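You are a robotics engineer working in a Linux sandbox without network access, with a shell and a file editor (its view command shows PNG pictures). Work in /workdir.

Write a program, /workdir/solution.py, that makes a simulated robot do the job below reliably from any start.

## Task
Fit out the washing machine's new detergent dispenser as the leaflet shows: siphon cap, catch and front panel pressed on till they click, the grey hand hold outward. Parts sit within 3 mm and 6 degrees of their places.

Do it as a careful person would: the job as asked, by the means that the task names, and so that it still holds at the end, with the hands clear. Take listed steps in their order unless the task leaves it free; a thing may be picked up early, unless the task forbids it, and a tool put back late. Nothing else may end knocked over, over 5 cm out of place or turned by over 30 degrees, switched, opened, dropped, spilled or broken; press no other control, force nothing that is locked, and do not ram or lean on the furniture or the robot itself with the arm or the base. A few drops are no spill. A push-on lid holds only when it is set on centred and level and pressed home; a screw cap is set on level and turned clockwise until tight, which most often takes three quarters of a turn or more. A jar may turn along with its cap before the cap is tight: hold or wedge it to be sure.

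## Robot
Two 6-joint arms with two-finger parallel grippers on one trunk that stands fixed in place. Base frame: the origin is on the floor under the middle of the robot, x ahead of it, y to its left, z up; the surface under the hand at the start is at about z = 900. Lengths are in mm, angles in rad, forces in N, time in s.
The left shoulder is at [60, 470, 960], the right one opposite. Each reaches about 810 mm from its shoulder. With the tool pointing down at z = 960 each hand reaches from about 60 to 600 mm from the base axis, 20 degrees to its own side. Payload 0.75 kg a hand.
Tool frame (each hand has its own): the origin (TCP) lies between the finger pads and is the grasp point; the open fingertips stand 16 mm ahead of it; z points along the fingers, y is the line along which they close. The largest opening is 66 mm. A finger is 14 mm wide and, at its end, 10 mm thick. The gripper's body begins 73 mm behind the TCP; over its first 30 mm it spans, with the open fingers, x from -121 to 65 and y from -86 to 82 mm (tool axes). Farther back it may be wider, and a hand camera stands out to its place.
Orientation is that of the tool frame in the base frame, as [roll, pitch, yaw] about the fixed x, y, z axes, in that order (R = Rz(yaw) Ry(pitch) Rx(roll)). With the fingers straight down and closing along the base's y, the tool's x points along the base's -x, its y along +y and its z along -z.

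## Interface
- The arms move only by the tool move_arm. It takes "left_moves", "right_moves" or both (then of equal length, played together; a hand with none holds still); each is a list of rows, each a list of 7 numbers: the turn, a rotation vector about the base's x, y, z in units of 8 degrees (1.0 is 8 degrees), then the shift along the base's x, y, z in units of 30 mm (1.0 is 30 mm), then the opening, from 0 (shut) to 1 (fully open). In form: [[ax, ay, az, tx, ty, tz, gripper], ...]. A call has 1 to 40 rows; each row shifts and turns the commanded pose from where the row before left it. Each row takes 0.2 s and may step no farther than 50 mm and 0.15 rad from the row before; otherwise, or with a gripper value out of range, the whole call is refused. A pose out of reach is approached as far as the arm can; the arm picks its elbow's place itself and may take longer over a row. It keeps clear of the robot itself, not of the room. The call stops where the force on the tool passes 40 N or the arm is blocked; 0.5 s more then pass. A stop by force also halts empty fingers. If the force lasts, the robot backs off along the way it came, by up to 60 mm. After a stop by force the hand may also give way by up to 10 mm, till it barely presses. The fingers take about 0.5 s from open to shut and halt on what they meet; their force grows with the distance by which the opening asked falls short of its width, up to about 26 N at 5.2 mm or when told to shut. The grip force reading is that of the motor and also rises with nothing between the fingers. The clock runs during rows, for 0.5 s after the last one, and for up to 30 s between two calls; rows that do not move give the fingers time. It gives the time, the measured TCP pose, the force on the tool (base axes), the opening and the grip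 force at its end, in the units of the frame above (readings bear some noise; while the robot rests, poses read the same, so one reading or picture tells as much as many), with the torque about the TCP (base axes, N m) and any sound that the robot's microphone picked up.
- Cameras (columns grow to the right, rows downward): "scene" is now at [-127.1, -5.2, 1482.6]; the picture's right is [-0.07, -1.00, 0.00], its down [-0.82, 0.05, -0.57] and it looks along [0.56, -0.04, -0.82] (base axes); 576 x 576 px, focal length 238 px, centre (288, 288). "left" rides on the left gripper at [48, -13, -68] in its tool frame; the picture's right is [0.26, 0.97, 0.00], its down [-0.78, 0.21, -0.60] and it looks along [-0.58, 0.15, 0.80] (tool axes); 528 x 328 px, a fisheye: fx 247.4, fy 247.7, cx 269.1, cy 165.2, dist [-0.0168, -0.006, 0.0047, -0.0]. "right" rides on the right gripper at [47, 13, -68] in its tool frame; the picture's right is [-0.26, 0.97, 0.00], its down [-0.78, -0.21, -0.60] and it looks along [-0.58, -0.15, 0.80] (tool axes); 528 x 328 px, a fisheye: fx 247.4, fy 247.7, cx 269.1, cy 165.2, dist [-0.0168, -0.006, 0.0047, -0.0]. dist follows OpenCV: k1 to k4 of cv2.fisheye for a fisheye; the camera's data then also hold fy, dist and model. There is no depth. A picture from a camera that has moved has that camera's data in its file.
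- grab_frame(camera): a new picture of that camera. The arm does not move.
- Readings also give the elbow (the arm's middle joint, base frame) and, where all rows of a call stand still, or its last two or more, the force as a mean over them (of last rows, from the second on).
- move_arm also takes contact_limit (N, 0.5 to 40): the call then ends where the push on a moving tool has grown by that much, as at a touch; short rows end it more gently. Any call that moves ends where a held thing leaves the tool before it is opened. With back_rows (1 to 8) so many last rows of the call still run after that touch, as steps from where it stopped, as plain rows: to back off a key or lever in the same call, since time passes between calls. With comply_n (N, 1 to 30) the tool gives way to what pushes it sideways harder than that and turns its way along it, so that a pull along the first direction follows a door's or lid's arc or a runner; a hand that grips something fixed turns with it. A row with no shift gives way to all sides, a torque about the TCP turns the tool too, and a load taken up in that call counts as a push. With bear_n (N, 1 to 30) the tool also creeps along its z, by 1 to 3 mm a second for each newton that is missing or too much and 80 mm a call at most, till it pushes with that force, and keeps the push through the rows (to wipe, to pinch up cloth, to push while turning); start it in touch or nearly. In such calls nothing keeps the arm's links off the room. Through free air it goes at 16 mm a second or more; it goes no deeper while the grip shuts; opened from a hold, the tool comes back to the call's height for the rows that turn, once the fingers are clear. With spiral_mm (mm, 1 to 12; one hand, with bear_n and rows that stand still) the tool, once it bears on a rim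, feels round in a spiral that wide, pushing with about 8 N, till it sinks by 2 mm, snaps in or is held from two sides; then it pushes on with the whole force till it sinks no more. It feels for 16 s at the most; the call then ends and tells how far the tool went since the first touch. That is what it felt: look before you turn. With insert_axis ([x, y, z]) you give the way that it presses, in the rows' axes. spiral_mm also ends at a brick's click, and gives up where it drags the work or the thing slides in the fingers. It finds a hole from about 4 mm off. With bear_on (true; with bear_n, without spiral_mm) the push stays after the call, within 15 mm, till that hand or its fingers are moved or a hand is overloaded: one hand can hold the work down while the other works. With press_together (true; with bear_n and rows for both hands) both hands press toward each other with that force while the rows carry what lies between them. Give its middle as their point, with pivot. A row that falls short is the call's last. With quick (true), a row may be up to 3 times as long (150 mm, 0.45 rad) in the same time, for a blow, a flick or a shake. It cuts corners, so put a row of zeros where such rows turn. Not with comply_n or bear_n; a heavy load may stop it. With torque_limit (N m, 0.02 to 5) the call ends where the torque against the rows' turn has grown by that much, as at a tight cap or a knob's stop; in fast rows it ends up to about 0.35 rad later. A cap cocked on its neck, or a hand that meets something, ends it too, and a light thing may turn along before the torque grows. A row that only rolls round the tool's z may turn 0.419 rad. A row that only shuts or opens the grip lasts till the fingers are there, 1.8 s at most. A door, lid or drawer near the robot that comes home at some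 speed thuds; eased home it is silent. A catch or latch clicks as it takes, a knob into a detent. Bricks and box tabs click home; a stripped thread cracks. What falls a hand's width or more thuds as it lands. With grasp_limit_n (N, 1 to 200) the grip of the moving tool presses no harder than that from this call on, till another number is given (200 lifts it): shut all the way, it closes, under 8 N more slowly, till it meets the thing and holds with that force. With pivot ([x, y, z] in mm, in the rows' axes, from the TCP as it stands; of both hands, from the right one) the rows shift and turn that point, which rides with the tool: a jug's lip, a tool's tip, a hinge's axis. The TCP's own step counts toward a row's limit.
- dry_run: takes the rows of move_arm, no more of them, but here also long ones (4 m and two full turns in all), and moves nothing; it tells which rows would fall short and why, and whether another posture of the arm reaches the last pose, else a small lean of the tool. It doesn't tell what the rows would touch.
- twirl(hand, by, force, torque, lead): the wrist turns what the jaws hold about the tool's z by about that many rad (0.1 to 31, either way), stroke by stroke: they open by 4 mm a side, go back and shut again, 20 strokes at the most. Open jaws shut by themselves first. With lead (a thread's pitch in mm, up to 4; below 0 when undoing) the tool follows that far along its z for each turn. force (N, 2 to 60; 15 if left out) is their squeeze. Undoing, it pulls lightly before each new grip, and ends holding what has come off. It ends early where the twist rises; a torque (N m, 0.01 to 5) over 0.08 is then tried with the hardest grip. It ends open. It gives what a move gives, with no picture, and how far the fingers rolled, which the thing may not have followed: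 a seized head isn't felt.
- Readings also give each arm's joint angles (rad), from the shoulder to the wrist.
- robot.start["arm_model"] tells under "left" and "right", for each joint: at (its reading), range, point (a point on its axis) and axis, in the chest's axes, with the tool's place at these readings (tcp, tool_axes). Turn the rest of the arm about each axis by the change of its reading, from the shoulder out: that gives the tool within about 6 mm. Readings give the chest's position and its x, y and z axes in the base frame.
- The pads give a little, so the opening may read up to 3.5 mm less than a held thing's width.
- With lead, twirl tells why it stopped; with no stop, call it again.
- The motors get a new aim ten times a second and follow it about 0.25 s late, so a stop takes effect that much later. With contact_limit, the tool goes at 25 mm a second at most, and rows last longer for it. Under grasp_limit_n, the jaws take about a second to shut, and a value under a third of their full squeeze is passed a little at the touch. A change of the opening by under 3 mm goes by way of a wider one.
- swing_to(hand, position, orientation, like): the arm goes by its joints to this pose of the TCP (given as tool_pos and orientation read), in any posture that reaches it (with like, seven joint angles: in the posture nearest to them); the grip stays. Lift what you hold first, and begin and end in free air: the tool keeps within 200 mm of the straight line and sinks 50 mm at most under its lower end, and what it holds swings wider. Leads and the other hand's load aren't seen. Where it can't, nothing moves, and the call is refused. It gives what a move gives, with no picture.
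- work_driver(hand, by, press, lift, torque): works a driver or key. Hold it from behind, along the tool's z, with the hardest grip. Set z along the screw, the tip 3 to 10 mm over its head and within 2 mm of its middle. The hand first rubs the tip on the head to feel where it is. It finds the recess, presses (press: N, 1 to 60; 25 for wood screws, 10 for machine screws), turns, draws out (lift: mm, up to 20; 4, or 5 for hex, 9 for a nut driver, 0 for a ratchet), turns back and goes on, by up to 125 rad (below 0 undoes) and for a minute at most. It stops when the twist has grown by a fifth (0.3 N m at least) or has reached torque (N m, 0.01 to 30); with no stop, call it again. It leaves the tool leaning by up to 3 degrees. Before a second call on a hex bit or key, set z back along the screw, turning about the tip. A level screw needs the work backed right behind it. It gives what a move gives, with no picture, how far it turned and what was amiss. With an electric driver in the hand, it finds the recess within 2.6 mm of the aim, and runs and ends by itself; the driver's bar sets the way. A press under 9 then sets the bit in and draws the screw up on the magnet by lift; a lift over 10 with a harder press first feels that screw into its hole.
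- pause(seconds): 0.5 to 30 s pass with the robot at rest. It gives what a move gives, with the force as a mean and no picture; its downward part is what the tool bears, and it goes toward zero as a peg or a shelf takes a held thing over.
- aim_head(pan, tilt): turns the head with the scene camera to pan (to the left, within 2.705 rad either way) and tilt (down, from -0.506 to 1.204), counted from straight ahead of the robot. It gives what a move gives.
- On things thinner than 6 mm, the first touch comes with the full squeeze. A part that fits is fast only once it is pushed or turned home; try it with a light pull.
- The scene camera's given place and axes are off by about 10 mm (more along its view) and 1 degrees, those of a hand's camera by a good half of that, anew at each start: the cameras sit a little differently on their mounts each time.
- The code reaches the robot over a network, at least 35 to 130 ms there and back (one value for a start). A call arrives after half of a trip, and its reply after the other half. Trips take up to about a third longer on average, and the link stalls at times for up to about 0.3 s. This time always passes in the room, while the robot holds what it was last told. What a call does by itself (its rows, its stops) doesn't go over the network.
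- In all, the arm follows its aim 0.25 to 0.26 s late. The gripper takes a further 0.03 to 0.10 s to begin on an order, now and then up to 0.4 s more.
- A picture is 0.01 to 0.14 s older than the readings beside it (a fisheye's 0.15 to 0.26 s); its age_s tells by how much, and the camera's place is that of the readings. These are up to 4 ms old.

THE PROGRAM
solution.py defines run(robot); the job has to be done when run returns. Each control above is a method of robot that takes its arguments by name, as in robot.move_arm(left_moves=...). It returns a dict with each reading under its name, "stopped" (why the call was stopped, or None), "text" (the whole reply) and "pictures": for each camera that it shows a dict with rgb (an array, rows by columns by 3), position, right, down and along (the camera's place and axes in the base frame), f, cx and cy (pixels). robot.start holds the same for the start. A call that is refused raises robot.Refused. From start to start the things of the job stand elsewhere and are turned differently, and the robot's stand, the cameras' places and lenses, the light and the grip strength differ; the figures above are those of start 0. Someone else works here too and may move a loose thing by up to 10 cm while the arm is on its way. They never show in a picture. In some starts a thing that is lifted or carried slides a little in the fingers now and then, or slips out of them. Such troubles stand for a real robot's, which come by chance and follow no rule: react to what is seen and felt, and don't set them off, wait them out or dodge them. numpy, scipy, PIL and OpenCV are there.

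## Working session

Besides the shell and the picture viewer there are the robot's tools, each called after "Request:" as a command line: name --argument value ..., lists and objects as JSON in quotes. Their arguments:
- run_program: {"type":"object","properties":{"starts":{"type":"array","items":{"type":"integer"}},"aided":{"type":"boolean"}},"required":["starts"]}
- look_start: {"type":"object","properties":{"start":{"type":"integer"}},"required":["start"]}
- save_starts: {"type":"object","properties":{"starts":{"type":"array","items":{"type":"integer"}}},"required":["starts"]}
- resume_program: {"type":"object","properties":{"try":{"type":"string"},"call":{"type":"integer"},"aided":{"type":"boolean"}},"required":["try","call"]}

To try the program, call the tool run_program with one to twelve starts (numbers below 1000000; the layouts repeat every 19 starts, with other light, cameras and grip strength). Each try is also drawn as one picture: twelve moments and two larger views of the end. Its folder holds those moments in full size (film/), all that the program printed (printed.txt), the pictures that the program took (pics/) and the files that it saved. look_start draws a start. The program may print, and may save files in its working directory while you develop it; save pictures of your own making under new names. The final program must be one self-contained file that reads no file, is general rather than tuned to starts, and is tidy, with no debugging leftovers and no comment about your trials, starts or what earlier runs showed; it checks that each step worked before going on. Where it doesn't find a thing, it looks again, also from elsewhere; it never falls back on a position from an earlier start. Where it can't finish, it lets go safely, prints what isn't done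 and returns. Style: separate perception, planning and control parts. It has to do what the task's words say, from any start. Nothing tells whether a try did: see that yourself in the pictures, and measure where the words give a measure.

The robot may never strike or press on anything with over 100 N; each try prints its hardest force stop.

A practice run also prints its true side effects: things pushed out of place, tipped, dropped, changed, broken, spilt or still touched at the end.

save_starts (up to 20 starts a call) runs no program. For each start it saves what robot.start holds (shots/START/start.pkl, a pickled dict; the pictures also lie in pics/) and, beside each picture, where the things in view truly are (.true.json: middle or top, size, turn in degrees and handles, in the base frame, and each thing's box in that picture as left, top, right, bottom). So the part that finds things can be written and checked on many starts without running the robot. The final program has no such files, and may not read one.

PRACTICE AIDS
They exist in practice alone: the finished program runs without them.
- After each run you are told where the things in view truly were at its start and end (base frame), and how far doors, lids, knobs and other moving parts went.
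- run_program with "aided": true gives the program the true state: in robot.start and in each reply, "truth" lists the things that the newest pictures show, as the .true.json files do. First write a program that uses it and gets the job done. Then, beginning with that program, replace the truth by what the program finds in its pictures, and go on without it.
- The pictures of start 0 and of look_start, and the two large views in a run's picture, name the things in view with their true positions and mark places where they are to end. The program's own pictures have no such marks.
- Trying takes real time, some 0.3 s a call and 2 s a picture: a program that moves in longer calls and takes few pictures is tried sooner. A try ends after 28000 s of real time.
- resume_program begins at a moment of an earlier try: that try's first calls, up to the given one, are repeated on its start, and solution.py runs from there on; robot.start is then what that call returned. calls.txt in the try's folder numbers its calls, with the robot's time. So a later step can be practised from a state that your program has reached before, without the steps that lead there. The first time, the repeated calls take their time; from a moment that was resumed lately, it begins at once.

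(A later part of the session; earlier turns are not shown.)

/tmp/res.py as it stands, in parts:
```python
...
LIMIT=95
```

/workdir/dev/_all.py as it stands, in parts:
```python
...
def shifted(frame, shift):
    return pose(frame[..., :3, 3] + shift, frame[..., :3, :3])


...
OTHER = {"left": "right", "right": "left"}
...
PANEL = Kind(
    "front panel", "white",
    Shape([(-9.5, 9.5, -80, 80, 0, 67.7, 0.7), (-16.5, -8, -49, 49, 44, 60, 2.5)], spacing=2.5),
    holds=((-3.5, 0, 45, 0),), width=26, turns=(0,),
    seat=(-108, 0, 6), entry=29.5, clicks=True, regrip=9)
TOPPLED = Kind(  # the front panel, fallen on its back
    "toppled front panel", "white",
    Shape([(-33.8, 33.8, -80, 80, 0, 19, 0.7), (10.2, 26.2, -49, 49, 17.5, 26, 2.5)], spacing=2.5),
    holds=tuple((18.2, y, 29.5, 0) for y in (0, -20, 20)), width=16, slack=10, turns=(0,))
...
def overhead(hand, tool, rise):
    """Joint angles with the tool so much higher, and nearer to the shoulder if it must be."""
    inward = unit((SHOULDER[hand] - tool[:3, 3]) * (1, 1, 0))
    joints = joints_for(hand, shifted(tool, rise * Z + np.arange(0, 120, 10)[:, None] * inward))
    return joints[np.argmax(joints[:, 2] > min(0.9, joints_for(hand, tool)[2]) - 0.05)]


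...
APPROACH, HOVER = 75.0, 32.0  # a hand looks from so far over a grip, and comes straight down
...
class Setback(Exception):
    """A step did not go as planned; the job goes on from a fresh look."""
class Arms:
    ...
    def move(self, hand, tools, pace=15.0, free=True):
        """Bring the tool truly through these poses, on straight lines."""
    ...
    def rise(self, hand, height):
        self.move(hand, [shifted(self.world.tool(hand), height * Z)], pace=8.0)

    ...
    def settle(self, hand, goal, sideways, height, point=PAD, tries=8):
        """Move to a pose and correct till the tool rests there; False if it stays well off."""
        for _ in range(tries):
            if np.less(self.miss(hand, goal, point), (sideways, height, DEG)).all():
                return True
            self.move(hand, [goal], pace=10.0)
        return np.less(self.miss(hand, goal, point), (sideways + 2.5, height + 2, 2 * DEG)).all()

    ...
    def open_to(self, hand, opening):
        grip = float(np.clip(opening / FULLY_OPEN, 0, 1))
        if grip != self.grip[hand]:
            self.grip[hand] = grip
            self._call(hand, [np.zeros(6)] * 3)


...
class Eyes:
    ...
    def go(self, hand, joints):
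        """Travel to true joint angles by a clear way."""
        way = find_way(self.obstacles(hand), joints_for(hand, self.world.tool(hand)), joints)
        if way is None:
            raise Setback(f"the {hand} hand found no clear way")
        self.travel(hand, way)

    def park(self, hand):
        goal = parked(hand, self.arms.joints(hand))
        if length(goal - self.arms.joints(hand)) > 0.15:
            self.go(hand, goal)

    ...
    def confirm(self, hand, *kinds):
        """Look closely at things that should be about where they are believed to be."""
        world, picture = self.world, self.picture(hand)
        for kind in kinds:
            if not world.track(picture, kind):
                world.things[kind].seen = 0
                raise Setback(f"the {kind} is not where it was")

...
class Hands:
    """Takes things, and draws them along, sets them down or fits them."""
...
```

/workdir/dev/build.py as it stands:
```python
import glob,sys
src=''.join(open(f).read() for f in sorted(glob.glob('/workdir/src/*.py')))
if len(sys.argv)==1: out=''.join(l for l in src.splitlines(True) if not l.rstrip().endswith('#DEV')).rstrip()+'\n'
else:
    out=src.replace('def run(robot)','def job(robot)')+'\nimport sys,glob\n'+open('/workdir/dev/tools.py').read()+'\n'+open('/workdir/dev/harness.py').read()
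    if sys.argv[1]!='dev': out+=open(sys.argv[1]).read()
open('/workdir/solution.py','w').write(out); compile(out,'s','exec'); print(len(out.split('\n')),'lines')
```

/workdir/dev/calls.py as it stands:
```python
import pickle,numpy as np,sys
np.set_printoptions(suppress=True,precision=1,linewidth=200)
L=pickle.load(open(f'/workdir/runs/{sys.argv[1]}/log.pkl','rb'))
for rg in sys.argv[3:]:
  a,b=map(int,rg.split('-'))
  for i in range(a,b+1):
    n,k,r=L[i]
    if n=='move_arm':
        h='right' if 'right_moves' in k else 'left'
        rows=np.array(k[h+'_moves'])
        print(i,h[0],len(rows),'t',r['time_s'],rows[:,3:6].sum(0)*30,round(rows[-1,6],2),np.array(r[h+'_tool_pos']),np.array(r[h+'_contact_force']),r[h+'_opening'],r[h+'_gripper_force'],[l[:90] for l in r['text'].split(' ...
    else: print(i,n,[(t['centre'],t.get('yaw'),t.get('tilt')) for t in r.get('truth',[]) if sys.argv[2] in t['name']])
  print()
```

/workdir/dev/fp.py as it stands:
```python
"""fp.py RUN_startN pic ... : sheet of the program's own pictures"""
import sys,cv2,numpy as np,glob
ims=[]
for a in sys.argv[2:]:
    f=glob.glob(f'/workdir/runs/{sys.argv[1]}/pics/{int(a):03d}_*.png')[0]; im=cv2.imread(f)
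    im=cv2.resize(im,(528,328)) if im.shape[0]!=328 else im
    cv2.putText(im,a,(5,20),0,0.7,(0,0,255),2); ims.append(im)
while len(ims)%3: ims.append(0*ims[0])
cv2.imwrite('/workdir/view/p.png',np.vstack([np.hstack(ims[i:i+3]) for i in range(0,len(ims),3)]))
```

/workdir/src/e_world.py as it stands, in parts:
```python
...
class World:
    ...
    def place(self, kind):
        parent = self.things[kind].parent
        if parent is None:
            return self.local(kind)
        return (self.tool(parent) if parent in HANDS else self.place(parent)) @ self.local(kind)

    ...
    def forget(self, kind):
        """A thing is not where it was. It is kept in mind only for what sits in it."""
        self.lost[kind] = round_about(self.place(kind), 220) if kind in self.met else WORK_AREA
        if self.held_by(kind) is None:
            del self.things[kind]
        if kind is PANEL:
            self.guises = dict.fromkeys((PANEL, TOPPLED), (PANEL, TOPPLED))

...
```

Request:
resume_program --try "044_start96" --call 45 --aided true

```text
start 96: the program ran to its end; ended at 304 s after 99 calls; force stops 0; side effects: none; picture: runs/045_start96/film.png
truly, at the start (base frame, mm): white detergent dispenser middle [417.0, 104.0, 925.0], turned -45.0 degrees; blue liquid flap middle [366.0, -316.0, 936.0], turned -99.0 degrees; purple softener cover middle [423.0, -107.0, 914.0], turned 11.0 degrees; blue siphon cap middle [461.0, -296.0, 926.0], turned -82.0 degrees; green release catch middle [428.0, -482.0, 911.0], turned 95.0 degrees; dispenser front panel middle [418.0, -173.0, 934.0], turned -87.0 degrees; leaflet middle [419.0, 564.0, 1033.0], turned -92.0 degrees; flap stand middle [366.0, -316.0, 911.0], turned -99.0 degrees; spare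 mop pad middle [615.0, 547.0, 905.0]; floor spray bottle trigger middle [632.0, 197.0, 1114.0], turned to -0.0 degrees (shut 0.0, open 20.0); oven mode dial middle [249.0, -360.0, 798.0], turned to 0.0 degrees (shut 0.0, open 270.0); floor spray bottle head middle [639.0, 167.0, 1036.0], turned -78.0 degrees; floor spray bottle middle [640.0, 160.0, 1003.0], turned -78.0 degrees; sponge middle [630.0, -370.0, 916.0]
truly, at the end (base frame, mm): white detergent dispenser middle [357.0, -126.0, 925.0], turned -90.0 degrees; blue liquid flap middle [316.0, -160.0, 934.0], turned -90.0 degrees; purple softener cover middle [486.0, -389.0, 914.0], turned 60.0 degrees; blue siphon cap middle [371.0, -207.0, 936.0], turned -62.0 degrees; green release catch middle [428.0, -482.0, 911.0], turned 95.0 degrees; dispenser front panel middle [333.0, -461.0, 934.0], turned 29.0 degrees; flap stand middle [366.0, -319.0, 911.0], turned -100.0 degrees; sponge middle [630.0, -370.0, 916.0]; oven mode dial middle [249.0, -360.0, 798.0], turned to 0.0 degrees (shut 0.0, open 270.0); teaspoon middle [615.0, -660.0, 907.0], turned 82.0 degrees; leaflet middle [419.0, 564.0, 1033.0], turned -92.0 degrees; microfibre cloth middle [700.0, -130.0, 906.0]; tall vase middle [800.0, -531.0, 1078.0], turned -90.0 degrees; oven temperature dial middle [249.0, -700.0, 798.0], turned to 0.0 degrees (shut 0.0, open 260.0)
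truly, parts that move: floor spray bottle trigger turns from 0 (shut) to 20 (open) degrees: -0 at the start, -0 to -0 on the way, -0 at the end; oven mode dial turns from 0 (shut) to 270 (open) degrees: 0 at the start, 0 to 0 on the way, 0 at the end; oven temperature dial turns from 0 (shut) to 260 (open) degrees: 0 at the start, 0 to 0 on the way, 0 at the end; top drawer slides from 0 (shut) to 475 (open) mm: 0 at the start, 0 to 0 on the way, 0 at the end; second drawer slides from 0 (shut) to 475 (open) mm: 0 at the start, 0 to 0 on the way, 0 at the end
The left hand moves the dispenser.
The right hand fits the flap.
The right hand fits the siphon cap.
The right hand fits the cover.
cpu 43
```

```bash
cd /workdir; grep -v "see " runs/045_start96/log.txt | cut -c1-150 | head -14; grep -n "front\|toppl" runs/045_start96/log.txt | cut -c1-140 | head -12; sed -n 40,54p runs/044_start96/calls.txt | tr '\n' ';'; echo; head -50 runs/045_start96/calls.txt | tail -11 | tr '\n' ';'; ls runs/045_start96/pics | grep png | head -12 | tr '\n' ' '; python3 dev/fp.py 044_start96 40 44 46 51 54 59
```

```text
[4 t=145] guise scene front panel [342.9 -467.1] 31 3.05
[4 t=145] guise scene front panel [342.9 -467.1] -149 2.67
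[4 t=145] guise scene front panel [355.5 -492.2] 31 2.99
[4 t=145] guise scene front panel [355.5 -492.2] -149 2.71
[4 t=145] guise scene front panel [330.4 -442. ] 31 2.98
[4 t=145] guise scene front panel [330.4 -442. ] -149 2.67
[4 t=145] guise scene toppled front panel [424.4 379.6] 86 1.55
[4 t=145] guise scene toppled front panel [424.4 379.6] -94 1.89
[4 t=145] guise scene toppled front panel [600.1 367. ] 92 1.36
[4 t=145] guise scene toppled front panel [600.1 367. ] -88 1.25
[4 t=145] guise scene toppled front panel [650.3 367. ] 92 1.75
[4 t=145] guise scene toppled front panel [650.3 367. ] -88 1.69
[8 t=164] guise right front panel [333.1 -455. ] 31 3.05
[8 t=164] guise right front panel [333.1 -455. ] -149 2.12
2:[4 t=145] guise scene front panel [342.9 -467.1] 31 3.05
3:[4 t=145] guise scene front panel [342.9 -467.1] -149 2.67
4:[4 t=145] guise scene front panel [355.5 -492.2] 31 2.99
5:[4 t=145] guise scene front panel [355.5 -492.2] -149 2.71
6:[4 t=145] guise scene front panel [330.4 -442. ] 31 2.98
7:[4 t=145] guise scene front panel [330.4 -442. ] -149 2.67
8:[4 t=145] guise scene toppled front panel [424.4 379.6] 86 1.55
9:[4 t=145] guise scene toppled front panel [424.4 379.6] -94 1.89
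10:[4 t=145] guise scene toppled front panel [600.1 367. ] 92 1.36
11:[4 t=145] guise scene toppled front panel [600.1 367. ] -88 1.25
12:[4 t=145] guise scene toppled front panel [650.3 367. ] 92 1.75
13:[4 t=145] guise scene toppled front panel [650.3 367. ] -88 1.69
40 116.4 s move_arm;41 118.9 s move_arm;42 119.0 s grab_frame;43 123.6 s move_arm;44 125.4 s move_arm;45 129.7 s move_arm;46 129.8 s grab_frame;47 135.8 s move_arm;48 135.9 s grab_frame;49 140.1 s move_arm;50 140.2 s grab_frame;51 144.6 s move_arm;52 144.7 s grab_frame;53 150.6 s move_arm;54 150.7 s grab_frame;
40 116.0 s move_arm;41 118.4 s move_arm;42 118.5 s grab_frame;43 126.6 s move_arm;44 127.9 s move_arm;45 132.2 s move_arm;46 133.8 s move_arm;47 134.9 s pause;48 135.0 s grab_frame;49 135.2 s grab_frame;50 140.4 s move_arm;063_left.png 064_right.png 069_scene.png 072_left.png 074_right.png 077_right.png 082_left.png 084_left.png 087_left.png 095_left.png 100_right.png 102_right.png 
```

View /workdir/view/p.png

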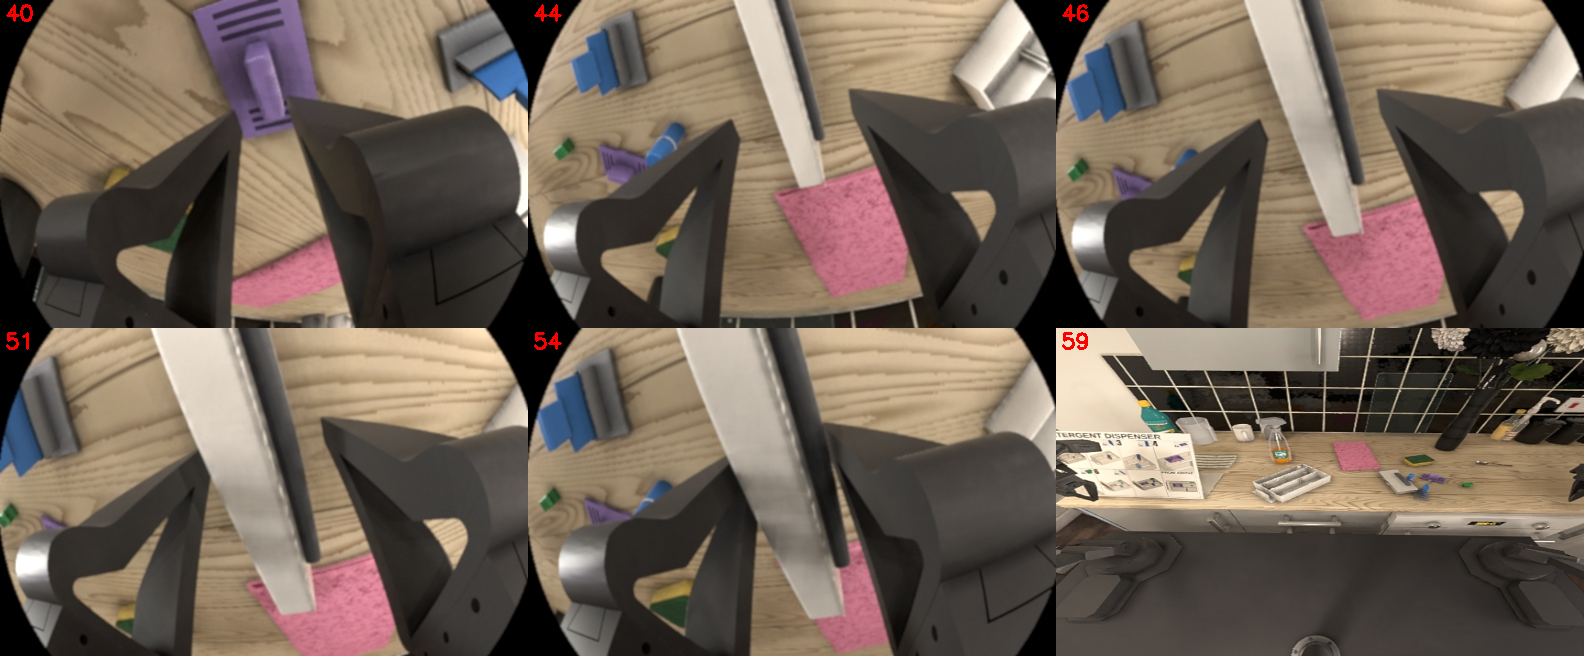

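```bash
cd /workdir && cat > dev/tip.py <<'E'

_carry=Hands.carry_out; TIPPED=[]
def _tip(self,move):
    global LIMIT
    if move.kind is TOPPLED: LIMIT=REC.n+AFTER
    if move.kind is not PANEL or TIPPED: return _carry(self,move)
    TIPPED.append(1); W,A,E,h=self.world,self.arms,self.eyes,move.hand; LIMIT=REC.n+AFTER+40
    E.park(OTHER[h]); E.go(h,overhead(h,W.place(PANEL)@move.grip,APPROACH)); A.open_to(h,66); E.confirm(h,PANEL)
    t=shifted(W.place(PANEL)@move.grip,19*Z); back=W.place(PANEL)[:3,0]
    A.settle(h,t,3,2); A.move(h,[shifted(t,52*back)],pace=5.0,free=False); A.open_to(h,65); A.rise(h,50); A.open_to(h,36)
    W.forget(PANEL); raise Setback('TEST: tipped over')
Hands.carry_out=_tip
E
(cat dev/tip.py; echo "AFTER=48; LIMIT=110") > /tmp/tip.py; python3 dev/build.py /tmp/tip.py
```

```text
2493 lines
```

Request:
run_program --starts '[96,104]' --aided true

```text
start 96: the program ran to its end; ended at 287 s after 93 calls; force stops 0; side effects: none; picture: runs/046_start96/film.png
truly, at the start (base frame, mm): white detergent dispenser middle [417.0, 104.0, 925.0], turned -45.0 degrees; blue liquid flap middle [366.0, -316.0, 936.0], turned -99.0 degrees; purple softener cover middle [423.0, -107.0, 914.0], turned 11.0 degrees; blue siphon cap middle [461.0, -296.0, 926.0], turned -82.0 degrees; green release catch middle [428.0, -482.0, 911.0], turned 95.0 degrees; dispenser front panel middle [418.0, -173.0, 934.0], turned -87.0 degrees; leaflet middle [419.0, 564.0, 1033.0], turned -92.0 degrees; flap stand middle [366.0, -316.0, 911.0], turned -99.0 degrees; spare mop pad middle [615.0, 547.0, 905.0]; floor spray bottle trigger middle [632.0, 197.0, 1114.0], turned to -0.0 degrees (shut 0.0, open 20.0); oven mode dial middle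 [249.0, -360.0, 798.0], turned to 0.0 degrees (shut 0.0, open 270.0); floor spray bottle head middle [639.0, 167.0, 1036.0], turned -78.0 degrees; floor spray bottle middle [640.0, 160.0, 1003.0], turned -78.0 degrees; sponge middle [630.0, -370.0, 916.0]
truly, at the end (base frame, mm): white detergent dispenser middle [360.0, -122.0, 925.0], turned -89.0 degrees; blue liquid flap middle [366.0, -316.0, 936.0], turned -99.0 degrees; purple softener cover middle [358.0, -420.0, 914.0], turned 61.0 degrees; blue siphon cap middle [461.0, -296.0, 926.0], turned -82.0 degrees; green release catch middle [428.0, -482.0, 911.0], turned 95.0 degrees; dispenser front panel middle [306.0, -649.0, 934.0], turned 8.0 degrees; flap stand middle [366.0, -316.0, 911.0], turned -99.0 degrees; oven mode dial middle [249.0, -360.0, 798.0], turned to 0.0 degrees (shut 0.0, open 270.0); sponge middle [630.0, -370.0, 916.0]; leaflet middle [419.0, 564.0, 1033.0], turned -92.0 degrees; microfibre cloth middle [700.0, -130.0, 906.0]; teaspoon middle [615.0, -660.0, 907.0], turned 82.0 degrees; top drawer middle [506.0, 35.0, 772.0], slid to 0.0 (shut 0.0, open 475.0); oven temperature dial middle [249.0, -700.0, 798.0], turned to 0.0 degrees (shut 0.0, open 260.0)
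truly, parts that move: floor spray bottle trigger turns from 0 (shut) to 20 (open) degrees: -0 at the start, -0 to -0 on the way, -0 at the end; oven mode dial turns from 0 (shut) to 270 (open) degrees: 0 at the start, 0 to 0 on the way, 0 at the end; oven temperature dial turns from 0 (shut) to 260 (open) degrees: 0 at the start, 0 to 0 on the way, 0 at the end; top drawer slides from 0 (shut) to 475 (open) mm: 0 at the start, 0 to 0 on the way, 0 at the end; second drawer slides from 0 (shut) to 475 (open) mm: 0 at the start, 0 to 0 on the way, 0 at the end; oven door turns from 0 (shut) to 88 (open) degrees: -0 at the start, -0 to -0 on the way, -0 at the end
The right hand moves the cover.
The right hand moves the front panel.
Setback: TEST: tipped over.
The right hand moves the toppled front panel.
The left hand moves the dispenser.
The right hand fits the flap.
cpu 118

start 104: the program ran to its end; ended at 249 s after 72 calls; force stops 0; side effects: none; picture: runs/046_start104/film.png
truly, at the start (base frame, mm): white detergent dispenser middle [453.0, 76.0, 925.0], turned -81.0 degrees; blue liquid flap middle [562.0, -444.0, 936.0], turned -99.0 degrees; purple softener cover middle [548.0, -126.0, 914.0], turned -94.0 degrees; blue siphon cap middle [537.0, -249.0, 926.0], turned 129.0 degrees; green release catch middle [385.0, -327.0, 911.0], turned -61.0 degrees; dispenser front panel middle [405.0, -149.0, 934.0], turned -32.0 degrees; floor spray bottle trigger middle [682.0, 97.0, 1114.0], turned to -0.0 degrees (shut 0.0, open 20.0); floor spray bottle head middle [689.0, 67.0, 1036.0], turned -78.0 degrees; leaflet middle [464.0, 449.0, 1033.0], turned -86.0 degrees; flap stand middle [562.0, -444.0, 911.0], turned -99.0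 degrees; oven mode dial middle [299.0, -460.0, 798.0], turned to 0.0 degrees (shut 0.0, open 270.0); top drawer middle [556.0, -65.0, 772.0], slid to 0.0 (shut 0.0, open 475.0); floor spray bottle middle [690.0, 60.0, 1003.0], turned -78.0 degrees
truly, at the end (base frame, mm): white detergent dispenser middle [453.0, 76.0, 925.0], turned -81.0 degrees; blue liquid flap middle [562.0, -444.0, 936.0], turned -99.0 degrees; purple softener cover middle [483.0, -364.0, 914.0], turned -120.0 degrees; blue siphon cap middle [537.0, -249.0, 926.0], turned 129.0 degrees; green release catch middle [385.0, -327.0, 911.0], turned -61.0 degrees; dispenser front panel middle [340.0, -677.0, 934.0], turned 8.0 degrees; flap stand middle [562.0, -444.0, 911.0], turned -99.0 degrees; sponge middle [680.0, -470.0, 916.0]; oven mode dial middle [299.0, -460.0, 798.0], turned to 0.0 degrees (shut 0.0, open 270.0); microfibre cloth middle [750.0, -230.0, 906.0]; leaflet middle [464.0, 449.0, 1033.0], turned -86.0 degrees; top drawer middle [556.0, -65.0, 772.0], slid to 0.0 (shut 0.0, open 475.0); second drawer middle [556.0, -65.0, 630.0], slid to 0.0 (shut 0.0, open 475.0)
truly, parts that move: floor spray bottle trigger turns from 0 (shut) to 20 (open) degrees: -0 at the start, -0 to -0 on the way, -0 at the end; oven mode dial turns from 0 (shut) to 270 (open) degrees: 0 at the start, 0 to 0 on the way, 0 at the end; top drawer slides from 0 (shut) to 475 (open) mm: 0 at the start, 0 to 0 on the way, 0 at the end; second drawer slides from 0 (shut) to 475 (open) mm: 0 at the start, 0 to 0 on the way, 0 at the end; oven temperature dial turns from 0 (shut) to 260 (open) degrees: 0 at the start, 0 to 0 on the way, 0 at the end; oven door turns from 0 (shut) to 88 (open) degrees: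 -0 at the start, -0 to -0 on the way, -0 at the end
The right hand moves the front panel.
Setback: TEST: tipped over.
The right hand moves the toppled front panel.
The right hand moves the cover.
cpu 113
```

```bash
cd /workdir; for n in 96 104; do sed -n '/TEST/,$p' runs/046_start$n/log.txt | grep -v "guise" | grep -n "toppl\|front\|closed\|down\|!!\|SETB\|slid" | cut -c1-150 | head -22; echo; done; python3 dev/calls.py 046_start96 panel 44-64 | cut -c1-170; ls runs/046_start96/pics | grep png | tr '\n' ' ' | cut -c200-700
```

```text
1:[41 t=139] SETBACK TEST: tipped over
2:[43 t=144] !! TRUTH dispenser front panel moved [2. -38. -21.] -180 to [420. -211. 913.]
3:[43 t=144] see s toppl ok q=0.78 s=3 n=75 d=827
4:[45 t=156] see r toppl ok q=0.78 s=0 n=198 d=281
7:[45 t=156] see s toppl ok q=0.78 s=0 n=75 d=828
8:[45 t=156] MOVE toppled front panel right  [314.4 -648.7] 8 lean 24
9:[48 t=174] see r toppl ok q=0.74 s=3 n=118 d=172
10:[50 t=176] see r toppl ok q=0.67 s=0 n=123 d=138
11:[55 t=182] see r toppl ok q=0.62 s=0 n=121 d=110
12:[57 t=185] closed 15.1 25.0
13:[59 t=187] slid? toppled front panel 0.62 0.61 0.4
14:[59 t=187] see r toppl ok q=0.62 s=1 n=105 d=106
15:[63 t=207] slid? toppled front panel 0.43 0.46 0.5
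16:[63 t=207] see r toppl ok q=0.45 s=11 n=105 d=109 step [-1.1 -2.6 1.8 -0.3 -0.7 -0.7]
17:[66 t=214] down [0.3 0.5 0.7 2. -0.3 0.1] [-1.4 0.4 2.3 1.2 1.7 2. ]
18:[71 t=229] !! TRUTH dispenser front panel moved [-3. -2. -130.] -3 to [306. -649. 934.]
19:[71 t=229] see r front ok q=0.58 s=6 n=174 d=224 err [-10.1 -1.2 -0.2 0.1]
24:[81 t=259] closed 2.5 25.0

1:[20 t=103] SETBACK TEST: tipped over
2:[22 t=108] !! TRUTH dispenser front panel moved [31. -20. -21.] -180 to [436. -169. 913.]
3:[22 t=108] see s toppl ok q=0.80 s=0 n=73 d=828
4:[24 t=120] see r toppl ok q=0.80 s=1 n=210 d=274
6:[24 t=120] see s toppl ok q=0.80 s=0 n=73 d=828
7:[24 t=120] MOVE toppled front panel right  [353.7 -673.7] 8 lean 24
8:[27 t=137] see r toppl ok q=0.75 s=2 n=128 d=171
9:[29 t=139] see r toppl ok q=0.70 s=1 n=128 d=134
10:[32 t=142] see r toppl ok q=0.64 s=0 n=129 d=108
11:[34 t=145] closed 15.3 33.1
12:[36 t=148] slid? toppled front panel 0.6 0.62 2.3
13:[36 t=148] see r toppl ok q=0.61 s=4 n=120 d=104
14:[40 t=171] slid? toppled front panel 0.53 0.54 2.9
15:[40 t=171] see r toppl ok q=0.53 s=1 n=120 d=104
16:[43 t=178] down [0.4 1.8 -0.9 1.3 -0.3 0.1] [-1.3 0.4 2.2 1.3 1.7 2.1]
17:[48 t=195] !! TRUTH dispenser front panel moved [3. -4. -126.] -1 to [340. -677. 934.]
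18:[48 t=195] see r front ok q=0.62 s=8 n=180 d=220 err [-2.1 1.1 -0.1 -0.4]
23:[64 t=234] closed 8.8 32.5

44 r 13 t 156.2 [184.1 243.4 -43.2] 0.55 [ 344.5 -263.9 1081.9] [-9.  -8.3 -7.1] 35.8 0.1 []
45 grab_frame [([420.0, -211.0, 913.0], 93.0, 90)]
46 r 6 t 172.7 [ 72.   37.5 -68. ] 0.55 [ 417.1 -228.3 1013.6] [ -9.6 -10.   -4.5] 35.8 0.0 []
47 r 3 t 173.9 [0. 0. 0.] 0.39 [ 417.7 -228.  1014. ] [-4.1 -5.   0. ] 25.9 0.0 []
48 grab_frame [([420.0, -211.0, 913.0], 93.0, 90)]
49 r 3 t 176.0 [ -1.2  -4.6 -44.9] 0.39 [ 416.  -229.7  973.8] [0.3 1.4 5.6] 25.9 0.1 []
50 grab_frame [([420.0, -211.0, 913.0], 93.0, 90)]
51 r 3 t 178.1 [ -0.6   0.4 -13.1] 0.39 [ 415.5 -229.1  961.4] [0.3 2.7 6.3] 25.9 0.1 []
52 r 2 t 179.1 [3.4 1.8 3.8] 0.39 [ 415.8 -230.   959.7] [-9.8 -7.8 -2. ] 25.9 0.1 []
53 r 4 t 180.6 [ -1.9  -2.6 -23.7] 0.39 [ 415.6 -230.4  940.9] [1.4 1.7 5.5] 25.9 0.0 []
54 r 2 t 181.6 [3.6 2.7 3.9] 0.39 [ 416.5 -230.6  940.5] [-9.8 -8.3 -0.7] 25.9 0.0 []
55 grab_frame [([420.0, -211.0, 913.0], 93.0, 90)]
56 r 3 t 183.4 [-3.7 -1.5 -7.8] 0.39 [ 416.6 -230.5  935.5] [-2.9 -2.6  4.1] 25.9 0.1 []
57 r 3 t 184.8 [0. 0. 0.] 0.0 [ 416.7 -230.2  935.6] [-1.2 -1.9  4.7] 15.1 25.0 []
58 r 9 t 187.3 [ 1.9  1.  49.9] 0.0 [ 416.  -230.3  966.6] [ 1.1  0.9 -9.8] 15.1 24.8 []
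59 grab_frame [([420.0, -213.0, 944.0], 123.0, 90)]
60 r 40 t 197.9 [-105.5 -394.2   29.3] 0.0 [ 317.4 -621.6 1006.5] [13.2 -6.2  0.2] 15.0 25.4 []
61 r 40 t 206.6 [-30.6 -37.3  70.3] 0.0 [ 283.6 -658.8 1083.9] [ 1.5 -1.   3.5] 15.0 24.8 []
62 r 1 t 207.4 [0. 0. 0.] 0.0 [ 283.8 -659.  1083.9] [ 1.2 -0.5  3.3] 15.0 25.0 []
63 grab_frame [([309.0, -647.0, 1064.0], 11.0, 2)]
64 r 15 t 212.1 [  -3.9    4.4 -124.2] 0.0 [ 279.1 -654.1  961.7] [ 0.4 -3.5  2.6] 15.0 25.0 []

cene.png 059_right.png 063_right.png 065_right.png 070_right.png 075_right.png 080_right.png 090_right.png 095_left.png 097_left.png 100_left.png 107_left.png 112_right.png 114_right.png 
```

View /workdir/runs/046_start104/film.png

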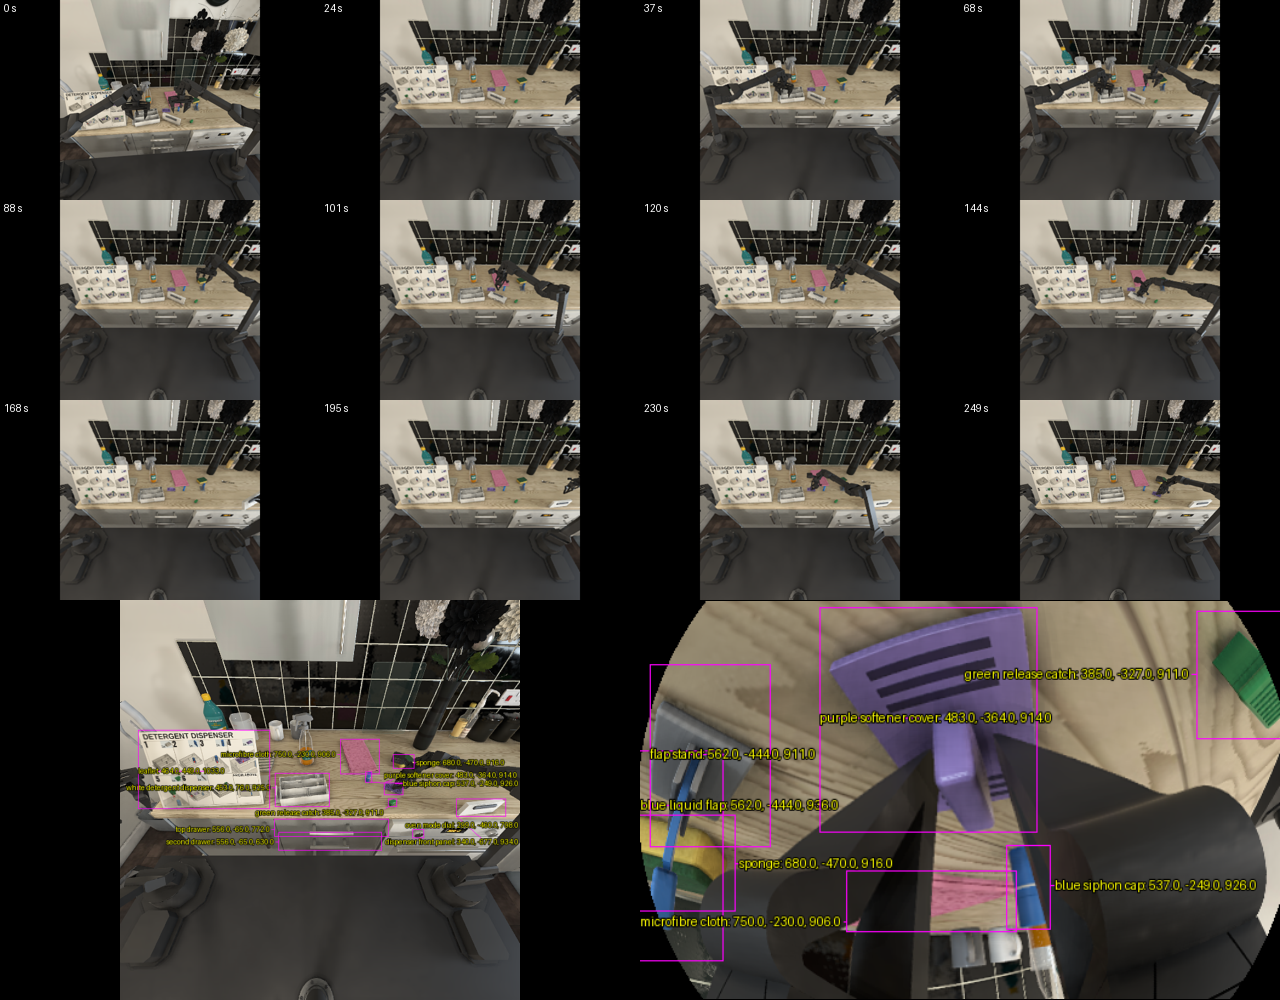

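```bash
cd /workdir && ls && ls old | tail -20 && wc -l src/*.py && cat dev/build.py
```

```text
dev
old
pics
runs
shots
solution.py
src
start0
view
a_base.py
b_shape.py
dev_020.py
final_033.py
final_036.py
final_041.py
final_043.py
src_020
src_031
src_033
src_036
src_041
src_043
   255 src/a_geometry.py
   132 src/b_robot.py
    75 src/c_things.py
   264 src/d_pictures.py
   397 src/e_world.py
    66 src/f_counter.py
   175 src/g_motion.py
   360 src/h_task.py
   149 src/i_arms.py
   138 src/j_skills.py
   250 src/k_hands.py
    98 src/l_job.py
  2359 total
import glob,sys
src=''.join(open(f).read() for f in sorted(glob.glob('/workdir/src/*.py')))
if len(sys.argv)==1: out=''.join(l for l in src.splitlines(True) if not l.rstrip().endswith('#DEV')).rstrip()+'\n'
else:
    out=src.replace('def run(robot)','def job(robot)')+'\nimport sys,glob\n'+open('/workdir/dev/tools.py').read()+'\n'+open('/workdir/dev/harness.py').read()
    if sys.argv[1]!='dev': out+=open(sys.argv[1]).read()
open('/workdir/solution.py','w').write(out); compile(out,'s','exec'); print(len(out.split('\n')),'lines')
```

```bash
cd /workdir && cat src/k_hands.py
```

```text
# =============================================================================
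# Control: handling
# =============================================================================
# Where to aim beside the seat at each try, in the dispenser's axes: a spiral from its middle.
ENTRY_AIMS = [np.sqrt(count) * about(Z, 2.4 * count)[:, 0] * (0.46, 0.37, 0) for count in range(32)]
ENTRY_HOVER, ENTRY_DEPTH = 4.5, 9.0  # aimed at, over and under the rim of a part's guides
ON_RIM, ENTERED = 3.2, 5.85  # a part that seems to be less deep is on the rim; deeper, it is in
LIGHT_PUSH, FIRST_PUSH = 2.5, 7  # N
HARDEST_PUSHES = (11, 15, 19, 23)  # at the first press, and at each that follows
FINGER_ROOM = 4.0  # fingers that open closer to the dispenser's walls may wedge between them
SAFE_HEIGHT = COUNTER + 110


class Hands:
    """Takes things, and draws them along, sets them down or fits them."""

    def __init__(self, world, arms, eyes):
        self.world, self.arms, self.eyes = world, arms, eyes
        self.way_back = {}  # for each hand, the move that undoes its last pick

    def carry_out(self, move):
        hand, kind = move.hand, move.kind
        self.eyes.park(OTHER[hand])
        with self.clear_on_setback(move):
            if self.world.held_by(hand) is not kind:
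                self.take(move)
                if kind is not DISPENSER:
                    self.way_back[hand] = Move(kind, hand, move.grip, self.world.place(kind))
                    self.arms.rise(hand, HOVER)
                    self.eyes.confirm(hand, kind)
            bring = self.fit if move.fits else self.set_down
            {DISPENSER: self.drag, TOPPLED: self.stand_up}.get(kind, bring)(move)

    def press_again(self, move, hardest):
        """Take a part that stands in its guides, high enough for the fingers to stay clear
        of the dispenser's walls, and press it home."""
        move = replace(move, grip=shifted(move.grip, move.kind.regrip * Z))
        self.eyes.park(OTHER[move.hand])
        with self.clear_on_setback(move):
            self.take(move)
            self.press_home(move, hardest)
            self.let_go(move, LIGHT_PUSH)

    def put_back(self, hand):
        """Set down what a hand still holds where it came from."""
        if self.world.held_by(hand) in (*PARTS, TOPPLED):
            self.set_down(self.way_back[hand])

    @contextlib.contextmanager
    def clear_on_setback(self, move):
        try:
            yield
        except Setback:
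            self.get_clear(move)
            raise

    def get_clear(self, move):
        """After a setback, raise the hand. It keeps hold of a part, unless that is in its guides."""
        world, arms, hand, kind = self.world, self.arms, move.hand, move.kind
        if world.held_by(hand) is None:
            arms.open_to(hand, max(kind.width + RELEASE, world.opening[hand]))
        elif kind is DISPENSER or move.fits and self._has_entered(move):
            self.let_go(move)
        tool = world.tool(hand)
        rise = SAFE_HEIGHT - tool[2, 3]
        if rise > 0:
            arms.travel(hand, np.array([overhead(hand, tool, height)
                                        for height in (0, min(HOVER, rise), rise)]), pace=15.0)

    def take(self, move):
        """Come down on a thing, looking at it on the way, and shut the fingers on it."""
        world, arms, hand, kind = self.world, self.arms, move.hand, move.kind
        planned = tool = world.place(kind) @ move.grip
        for rise in (APPROACH, HOVER):
            self.eyes.go(hand, overhead(hand, tool, rise))
            arms.open_to(hand, kind.width + (RELEASE if world.things[kind].parent else kind.slack))
            self.eyes.confirm(hand, kind)
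            tool = world.place(kind) @ move.grip
            if length(step_between(planned, tool) * (1, 1, 1, 100, 100, 100)) > 35:
                raise Setback(f"the {kind} has been moved")
        arms.settle(hand, shifted(tool, 20 * Z), sideways=2.0, height=4.0)
        if not arms.settle(hand, tool, sideways=1.4, height=1.6):
            raise Setback(f"the hand did not get to the {kind}")
        self.eyes.confirm(hand, kind)
        if kind is TOPPLED:  # its hand hold is so low that the fingertips must rest on its face
            arms.nod(hand, -6)
        arms.open_to(hand, 0)
        say('closed', world.opening[hand], arms.reply[f'{hand}_gripper_force'])  #DEV
        if abs(world.opening[hand] + 0.7 - kind.width) > min(3, kind.width / 2):
            world.things[kind].seen = 0
            raise Setback(f"the fingers did not close on the {kind}")
        world.attach(kind, hand, move.grip)

    def let_go(self, move, push=0.0):
        """Open the fingers and rise. After a press, a light push keeps them from lifting the part."""
        hand, arms = move.hand, self.arms
        arms.push(hand, push)
        arms.open_to(hand, move.kind.width + RELEASE)
        self.world.detach(move.kind, move.goal if move.fits else None)
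        arms.rise(hand, HOVER)

    def drag(self, move):
        world, hand = self.world, move.hand
        way = slide(world.place(DISPENSER), move.goal)
        tools = shifted(way @ inverse(world.local(DISPENSER)), -1.5 * Z)
        self.arms.move(hand, tools[1:], pace=12.0, free=False)
        self.let_go(move)
        self.eyes.confirm(hand, DISPENSER)

    def _touch_down(self, move, rise):
        """Bring a part so far over its goal, and from there straight down onto the counter."""
        world, hand, kind = self.world, move.hand, move.kind
        self.eyes.go(hand, overhead(hand, move.goal @ inverse(world.local(kind)), rise))
        self.eyes.confirm(hand, kind)
        tool = move.goal @ inverse(world.local(kind))
        self.arms.settle(hand, shifted(tool, 8 * Z), sideways=3.0, height=2.5)
        self.arms.nod(hand, move.goal[2, 3] - 4 - world.place(kind)[2, 3])

    def set_down(self, move):
        self._touch_down(move, HOVER)
        self.let_go(move)
        self.eyes.confirm(move.hand, move.kind)

    def stand_up(self, move):
        """Set the toppled panel on its foot, and back the level hand off before it rises."""
        arms, hand = self.arms, move.hand
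        self._touch_down(move, LEVEL_APPROACH)
        say('down', step_between(move.goal, self.world.place(TOPPLED)) * K6, arms.joints(hand))  #DEV
        arms.push(hand, 0)
        arms.open_to(hand, LEVEL_OPENING)
        self.world.stood_up()
        clear = shifted(self.world.tool(hand), 20 * move.goal[:3, 2])
        arms.move(hand, [clear, shifted(clear, LEVEL_APPROACH * Z)], pace=8.0)

    # ---- Fitting
    def _over_seat(self, move, rise):
        """The tool's pose with the held part so far over its seat."""
        return (self.world.place(DISPENSER) @ shifted(move.goal, rise * Z)
                @ inverse(self.world.local(move.kind)))

    def _off_seat(self, move):
        """How far the part is from its seat: sideways, in height and by what angle."""
        world = self.world
        step = step_between(world.place(DISPENSER) @ move.goal, world.place(move.kind))
        return length(step[:2]), step[2], length(step[3:5] if move.kind is CAP else step[3:])

    def _has_entered(self, move):
        aside, over, _ = self._off_seat(move)
        return aside < 10 and move.kind.entry - over > ENTERED

    def _lower(self, move, depth):
        """Aim the part this deep under the rim of its guides, and give how deep it gets."""
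        self.arms.nod(move.hand, move.kind.entry - depth - self._off_seat(move)[1])
        return move.kind.entry - self._off_seat(move)[1]

    def tell(self, move, what):  #DEV
        world = self.world  #DEV
        e = step_between(move.goal, inverse(world.place(DISPENSER)) @ world.place(move.kind)) * K6  #DEV
        say(what, e, 'F', np.array(self.arms.reply[f'{move.hand}_contact_force']), world.opening[move.hand])  #DEV
  #DEV
    def fit(self, move):
        hand, kind = move.hand, move.kind
        self.arms.latched = False
        self.eyes.go(hand, overhead(hand, self._over_seat(move, kind.entry), 35))
        self.eyes.confirm(hand, kind, DISPENSER)
        if strain(hand, self._over_seat(move, 0), kind.entry + 14) == np.inf:
            raise Setback(f"the {kind} can't reach its seat as it is held")
        self.arms.settle(hand, self._over_seat(move, kind.entry + 14), sideways=3.0, height=3.0)
        if not any(self.enter(move, aim) for aim in ENTRY_AIMS):
            if kind is not FLAP:  # the others can be stood up again, to be taken anew
                self.get_clear(move)
                self.put_back(hand)
            raise Setback(f"the {kind} does not go in")
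        rise = self._cramped(move) if kind.clicks and not self.arms.latched else 0
        if rise:  # it is pressed home with a higher grip
            self._slide_down(move, rise)
            self.let_go(move)
        else:
            self.press_home(move, HARDEST_PUSHES[0])
            self.let_go(move, LIGHT_PUSH)

    def _cramped(self, move):
        """How far over its seat the part must stay for the fingers to have room."""
        kind, rises = move.kind, np.arange(0, move.kind.entry - ENTERED)
        tools = shifted(move.goal, rises[:, None] * Z) @ inverse(self.world.local(kind))
        gaps = gaps_to(DISPENSER, pose(), carried(tools, hand_balls(kind.width + RELEASE))).min(-1)
        say('gaps', kind, gaps[:12].round(1))  #DEV
        return rises[np.argmax(gaps >= min(FINGER_ROOM, gaps.max()))]

    def enter(self, move, aim):
        """Bring the part just over its guides and lower it into them. If it stops on their
        rim, or only turns in the fingers, lift it off again and give False."""
        world, arms, hand, kind = self.world, self.arms, move.hand, move.kind
        for looks in range(5):
            self.eyes.confirm(hand, kind, DISPENSER)
            level = self._over_seat(replace(move, goal=shifted(move.goal, aim)), kind.entry - 2)
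            hover = tool_at(hand, joints_for(hand, level) + nod_step(hand, level, ENTRY_HOVER + 2))
            foot = world.local(kind)[:3, 3]
            if np.less(arms.miss(hand, hover, foot), (1.0 + 0.1 * looks, 2.5, DEG)).all():
                break
            arms.settle(hand, hover, sideways=0.8, height=2.0, point=foot)
        self.tell(move, 'aligned')  #DEV
        depth = self._lower(move, ENTRY_DEPTH)
        in_doubt = ON_RIM < depth <= ENTERED  # friction may be all that holds it up
        in_doubt and self.tell(move, f'DOUBT {kind}')  #DEV
        stuck = in_doubt and self._lower(move, ENTRY_DEPTH + 4) < depth + 2
        entered = self._has_entered(move) and not stuck
        self.tell(move, f'IN {kind}' if entered else f'JAM {kind}')  #DEV
        if entered and kind is FLAP:  # if a corner is on a wall, this turns it enough to be seen
            arms.nod(hand, -6)
            self.tell(move, 'deeper')  #DEV
        world.loosen(DISPENSER, TOUCHED_DOUBT)
        if arms.latched or entered and not world.has_pivoted(self.eyes.picture(hand), kind):
            return True
        self._lower(move, -ENTRY_HOVER - 8 * entered)
        return False

    def _slide_down(self, move, rise):
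        """Lower the part along its guides till it is aimed so far over its seat."""
        world = self.world
        aside = (world.place(move.kind) - world.place(DISPENSER) @ move.goal)[:3, 3] * (1, 1, 0)
        if self._off_seat(move)[1] > rise + 1:
            self.arms.move(move.hand, [shifted(self._over_seat(move, rise), aside)], 4.0, free=False)
        self.tell(move, 'down')  #DEV

    def press_home(self, move, hardest):
        """Slide the part down its guides, and push harder and harder till it is home."""
        arms, hand, kind = self.arms, move.hand, move.kind
        if not arms.latched:
            self._slide_down(move, -2)
        for force in range(FIRST_PUSH, hardest + 1, 4):
            home = arms.latched if kind.clicks else self._off_seat(move)[1] < 1.5
            if home or not arms.push(hand, force):
                break
            self.tell(move, f'push {force}')  #DEV

    def sits_right(self, move):
        """Whether the part that was let go is seen in its seat, and has clicked if it must."""
        world, kind = self.world, move.kind
        seen = self.eyes.sees_in_dispenser(move.hand, kind)
        self.tell(move, f'SEATED {move.kind} {seen} {self.arms.latched}')  #DEV
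        if kind.clicks and self.arms.latched:
            return True
        if not seen:
            world.forget(kind)
            raise Setback(f"the {kind} is not in its seat")
        aside, over, angle = self._off_seat(move)
        return not kind.clicks and aside < 3 and over < 3 and angle < 5 * DEG
```

```bash
cd /workdir && cat src/l_job.py
```

```text
# =============================================================================
# Control: the job
# =============================================================================
MOST_STEPS, MOST_SETBACKS, LONGEST_TIME = 50, 12, 3600


class Job:
    """Fits the parts in the leaflet's order, choosing each step from what was last seen."""

    def __init__(self, robot):
        self.world = World(robot.start)
        self.arms = Arms(robot, self.world)
        self.eyes = Eyes(robot, self.world, self.arms)
        self.hands = Hands(self.world, self.arms, self.eyes)
        self.planner, self.move, self.presses = None, None, 0
        self.to_fit, self.unsure = list(PARTS), []

    def work(self):
        self.eyes.draw_back()
        setbacks = 0
        for _ in range(MOST_STEPS):
            if not self.to_fit or setbacks == MOST_SETBACKS or self.world.time > LONGEST_TIME:
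                return
            try:
                if not self.step():
                    return
            except Setback as setback:
                setbacks += 1
                say('SETBACK', setback)  #DEV
                print(f"Setback: {setback}.")

    def step(self):
        """Take one step toward fitting the next part; False if there is none to take."""
        if not self.eyes.find_all():
            print("Not found: " + listed(self.world.lost))
            return False
        thing = self.world.things.get(self.to_fit[0])
        if thing and thing.parent is DISPENSER:
            self.check()
            return True
        self.planner = self.planner or Planner(self.world, self.eyes.counter.edge)
        move = self.planner.next_move(self.eyes.counter, self.to_fit)
        if self.eyes.wary and (move is None or not self.planner.can_take(self.to_fit[0])):
            self.eyes.wary = False
            return True
        if move is None:
            print(f"There is no way to bring the {self.to_fit[0]} to its seat.")
            return False
        say('MOVE', move.kind, move.hand, 'fits' if move.fits else '', move.goal[:2, 3], round(yaw_of(move.goal) / DEG), 'lean', round(np.arccos(-move.grip[2, 2]) / DEG))  #DEV
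        print(f"The {move.hand} hand {'fits' if move.fits else 'moves'} the {move.kind}.")
        self.move, self.presses = move, 1
        try:
            self.hands.carry_out(move)
        except Setback:
            self.planner.avoid(move)
            raise
        self.planner.moved[move.kind] += not move.fits
        return True

    def check(self):
        """Go on to the next part if this one is home, or else press it again."""
        self.eyes.wary = True
        if self.hands.sits_right(self.move):
            self.to_fit.pop(0)
        elif self.presses < len(HARDEST_PUSHES):
            print(f"The {self.move.kind} is pressed again.")
            self.presses += 1
            self.hands.press_again(self.move, HARDEST_PUSHES[self.presses - 1])
        else:
            self.unsure.append(self.to_fit.pop(0))

    def finish(self):
        """Leave the hands empty and clear, and say how far the job got."""
        for action, hand in itertools.product((self.hands.put_back, self.eyes.park), HANDS):
            try:
                action(hand)
            except (Setback, self.arms.robot.Refused) as trouble:
                print(f"While finishing: {trouble}.")
        if self.unsure:
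            print("Put in, but perhaps not home: " + listed(self.unsure))
        if self.to_fit:
            print("Not fitted: " + listed(self.to_fit))
        if not self.unsure and not self.to_fit:
            print("All parts are fitted.")


def listed(kinds):
    return ", ".join(kind.name for kind in kinds) + "."


def run(robot):
    job = Job(robot)
    try:
        job.work()
    except Exception as trouble:  # whatever it is, the hands must be left empty and clear
        traceback.print_exc(file=OUT)  #DEV
        print(f"Stopped: {trouble!r}.")
    job.finish()
```

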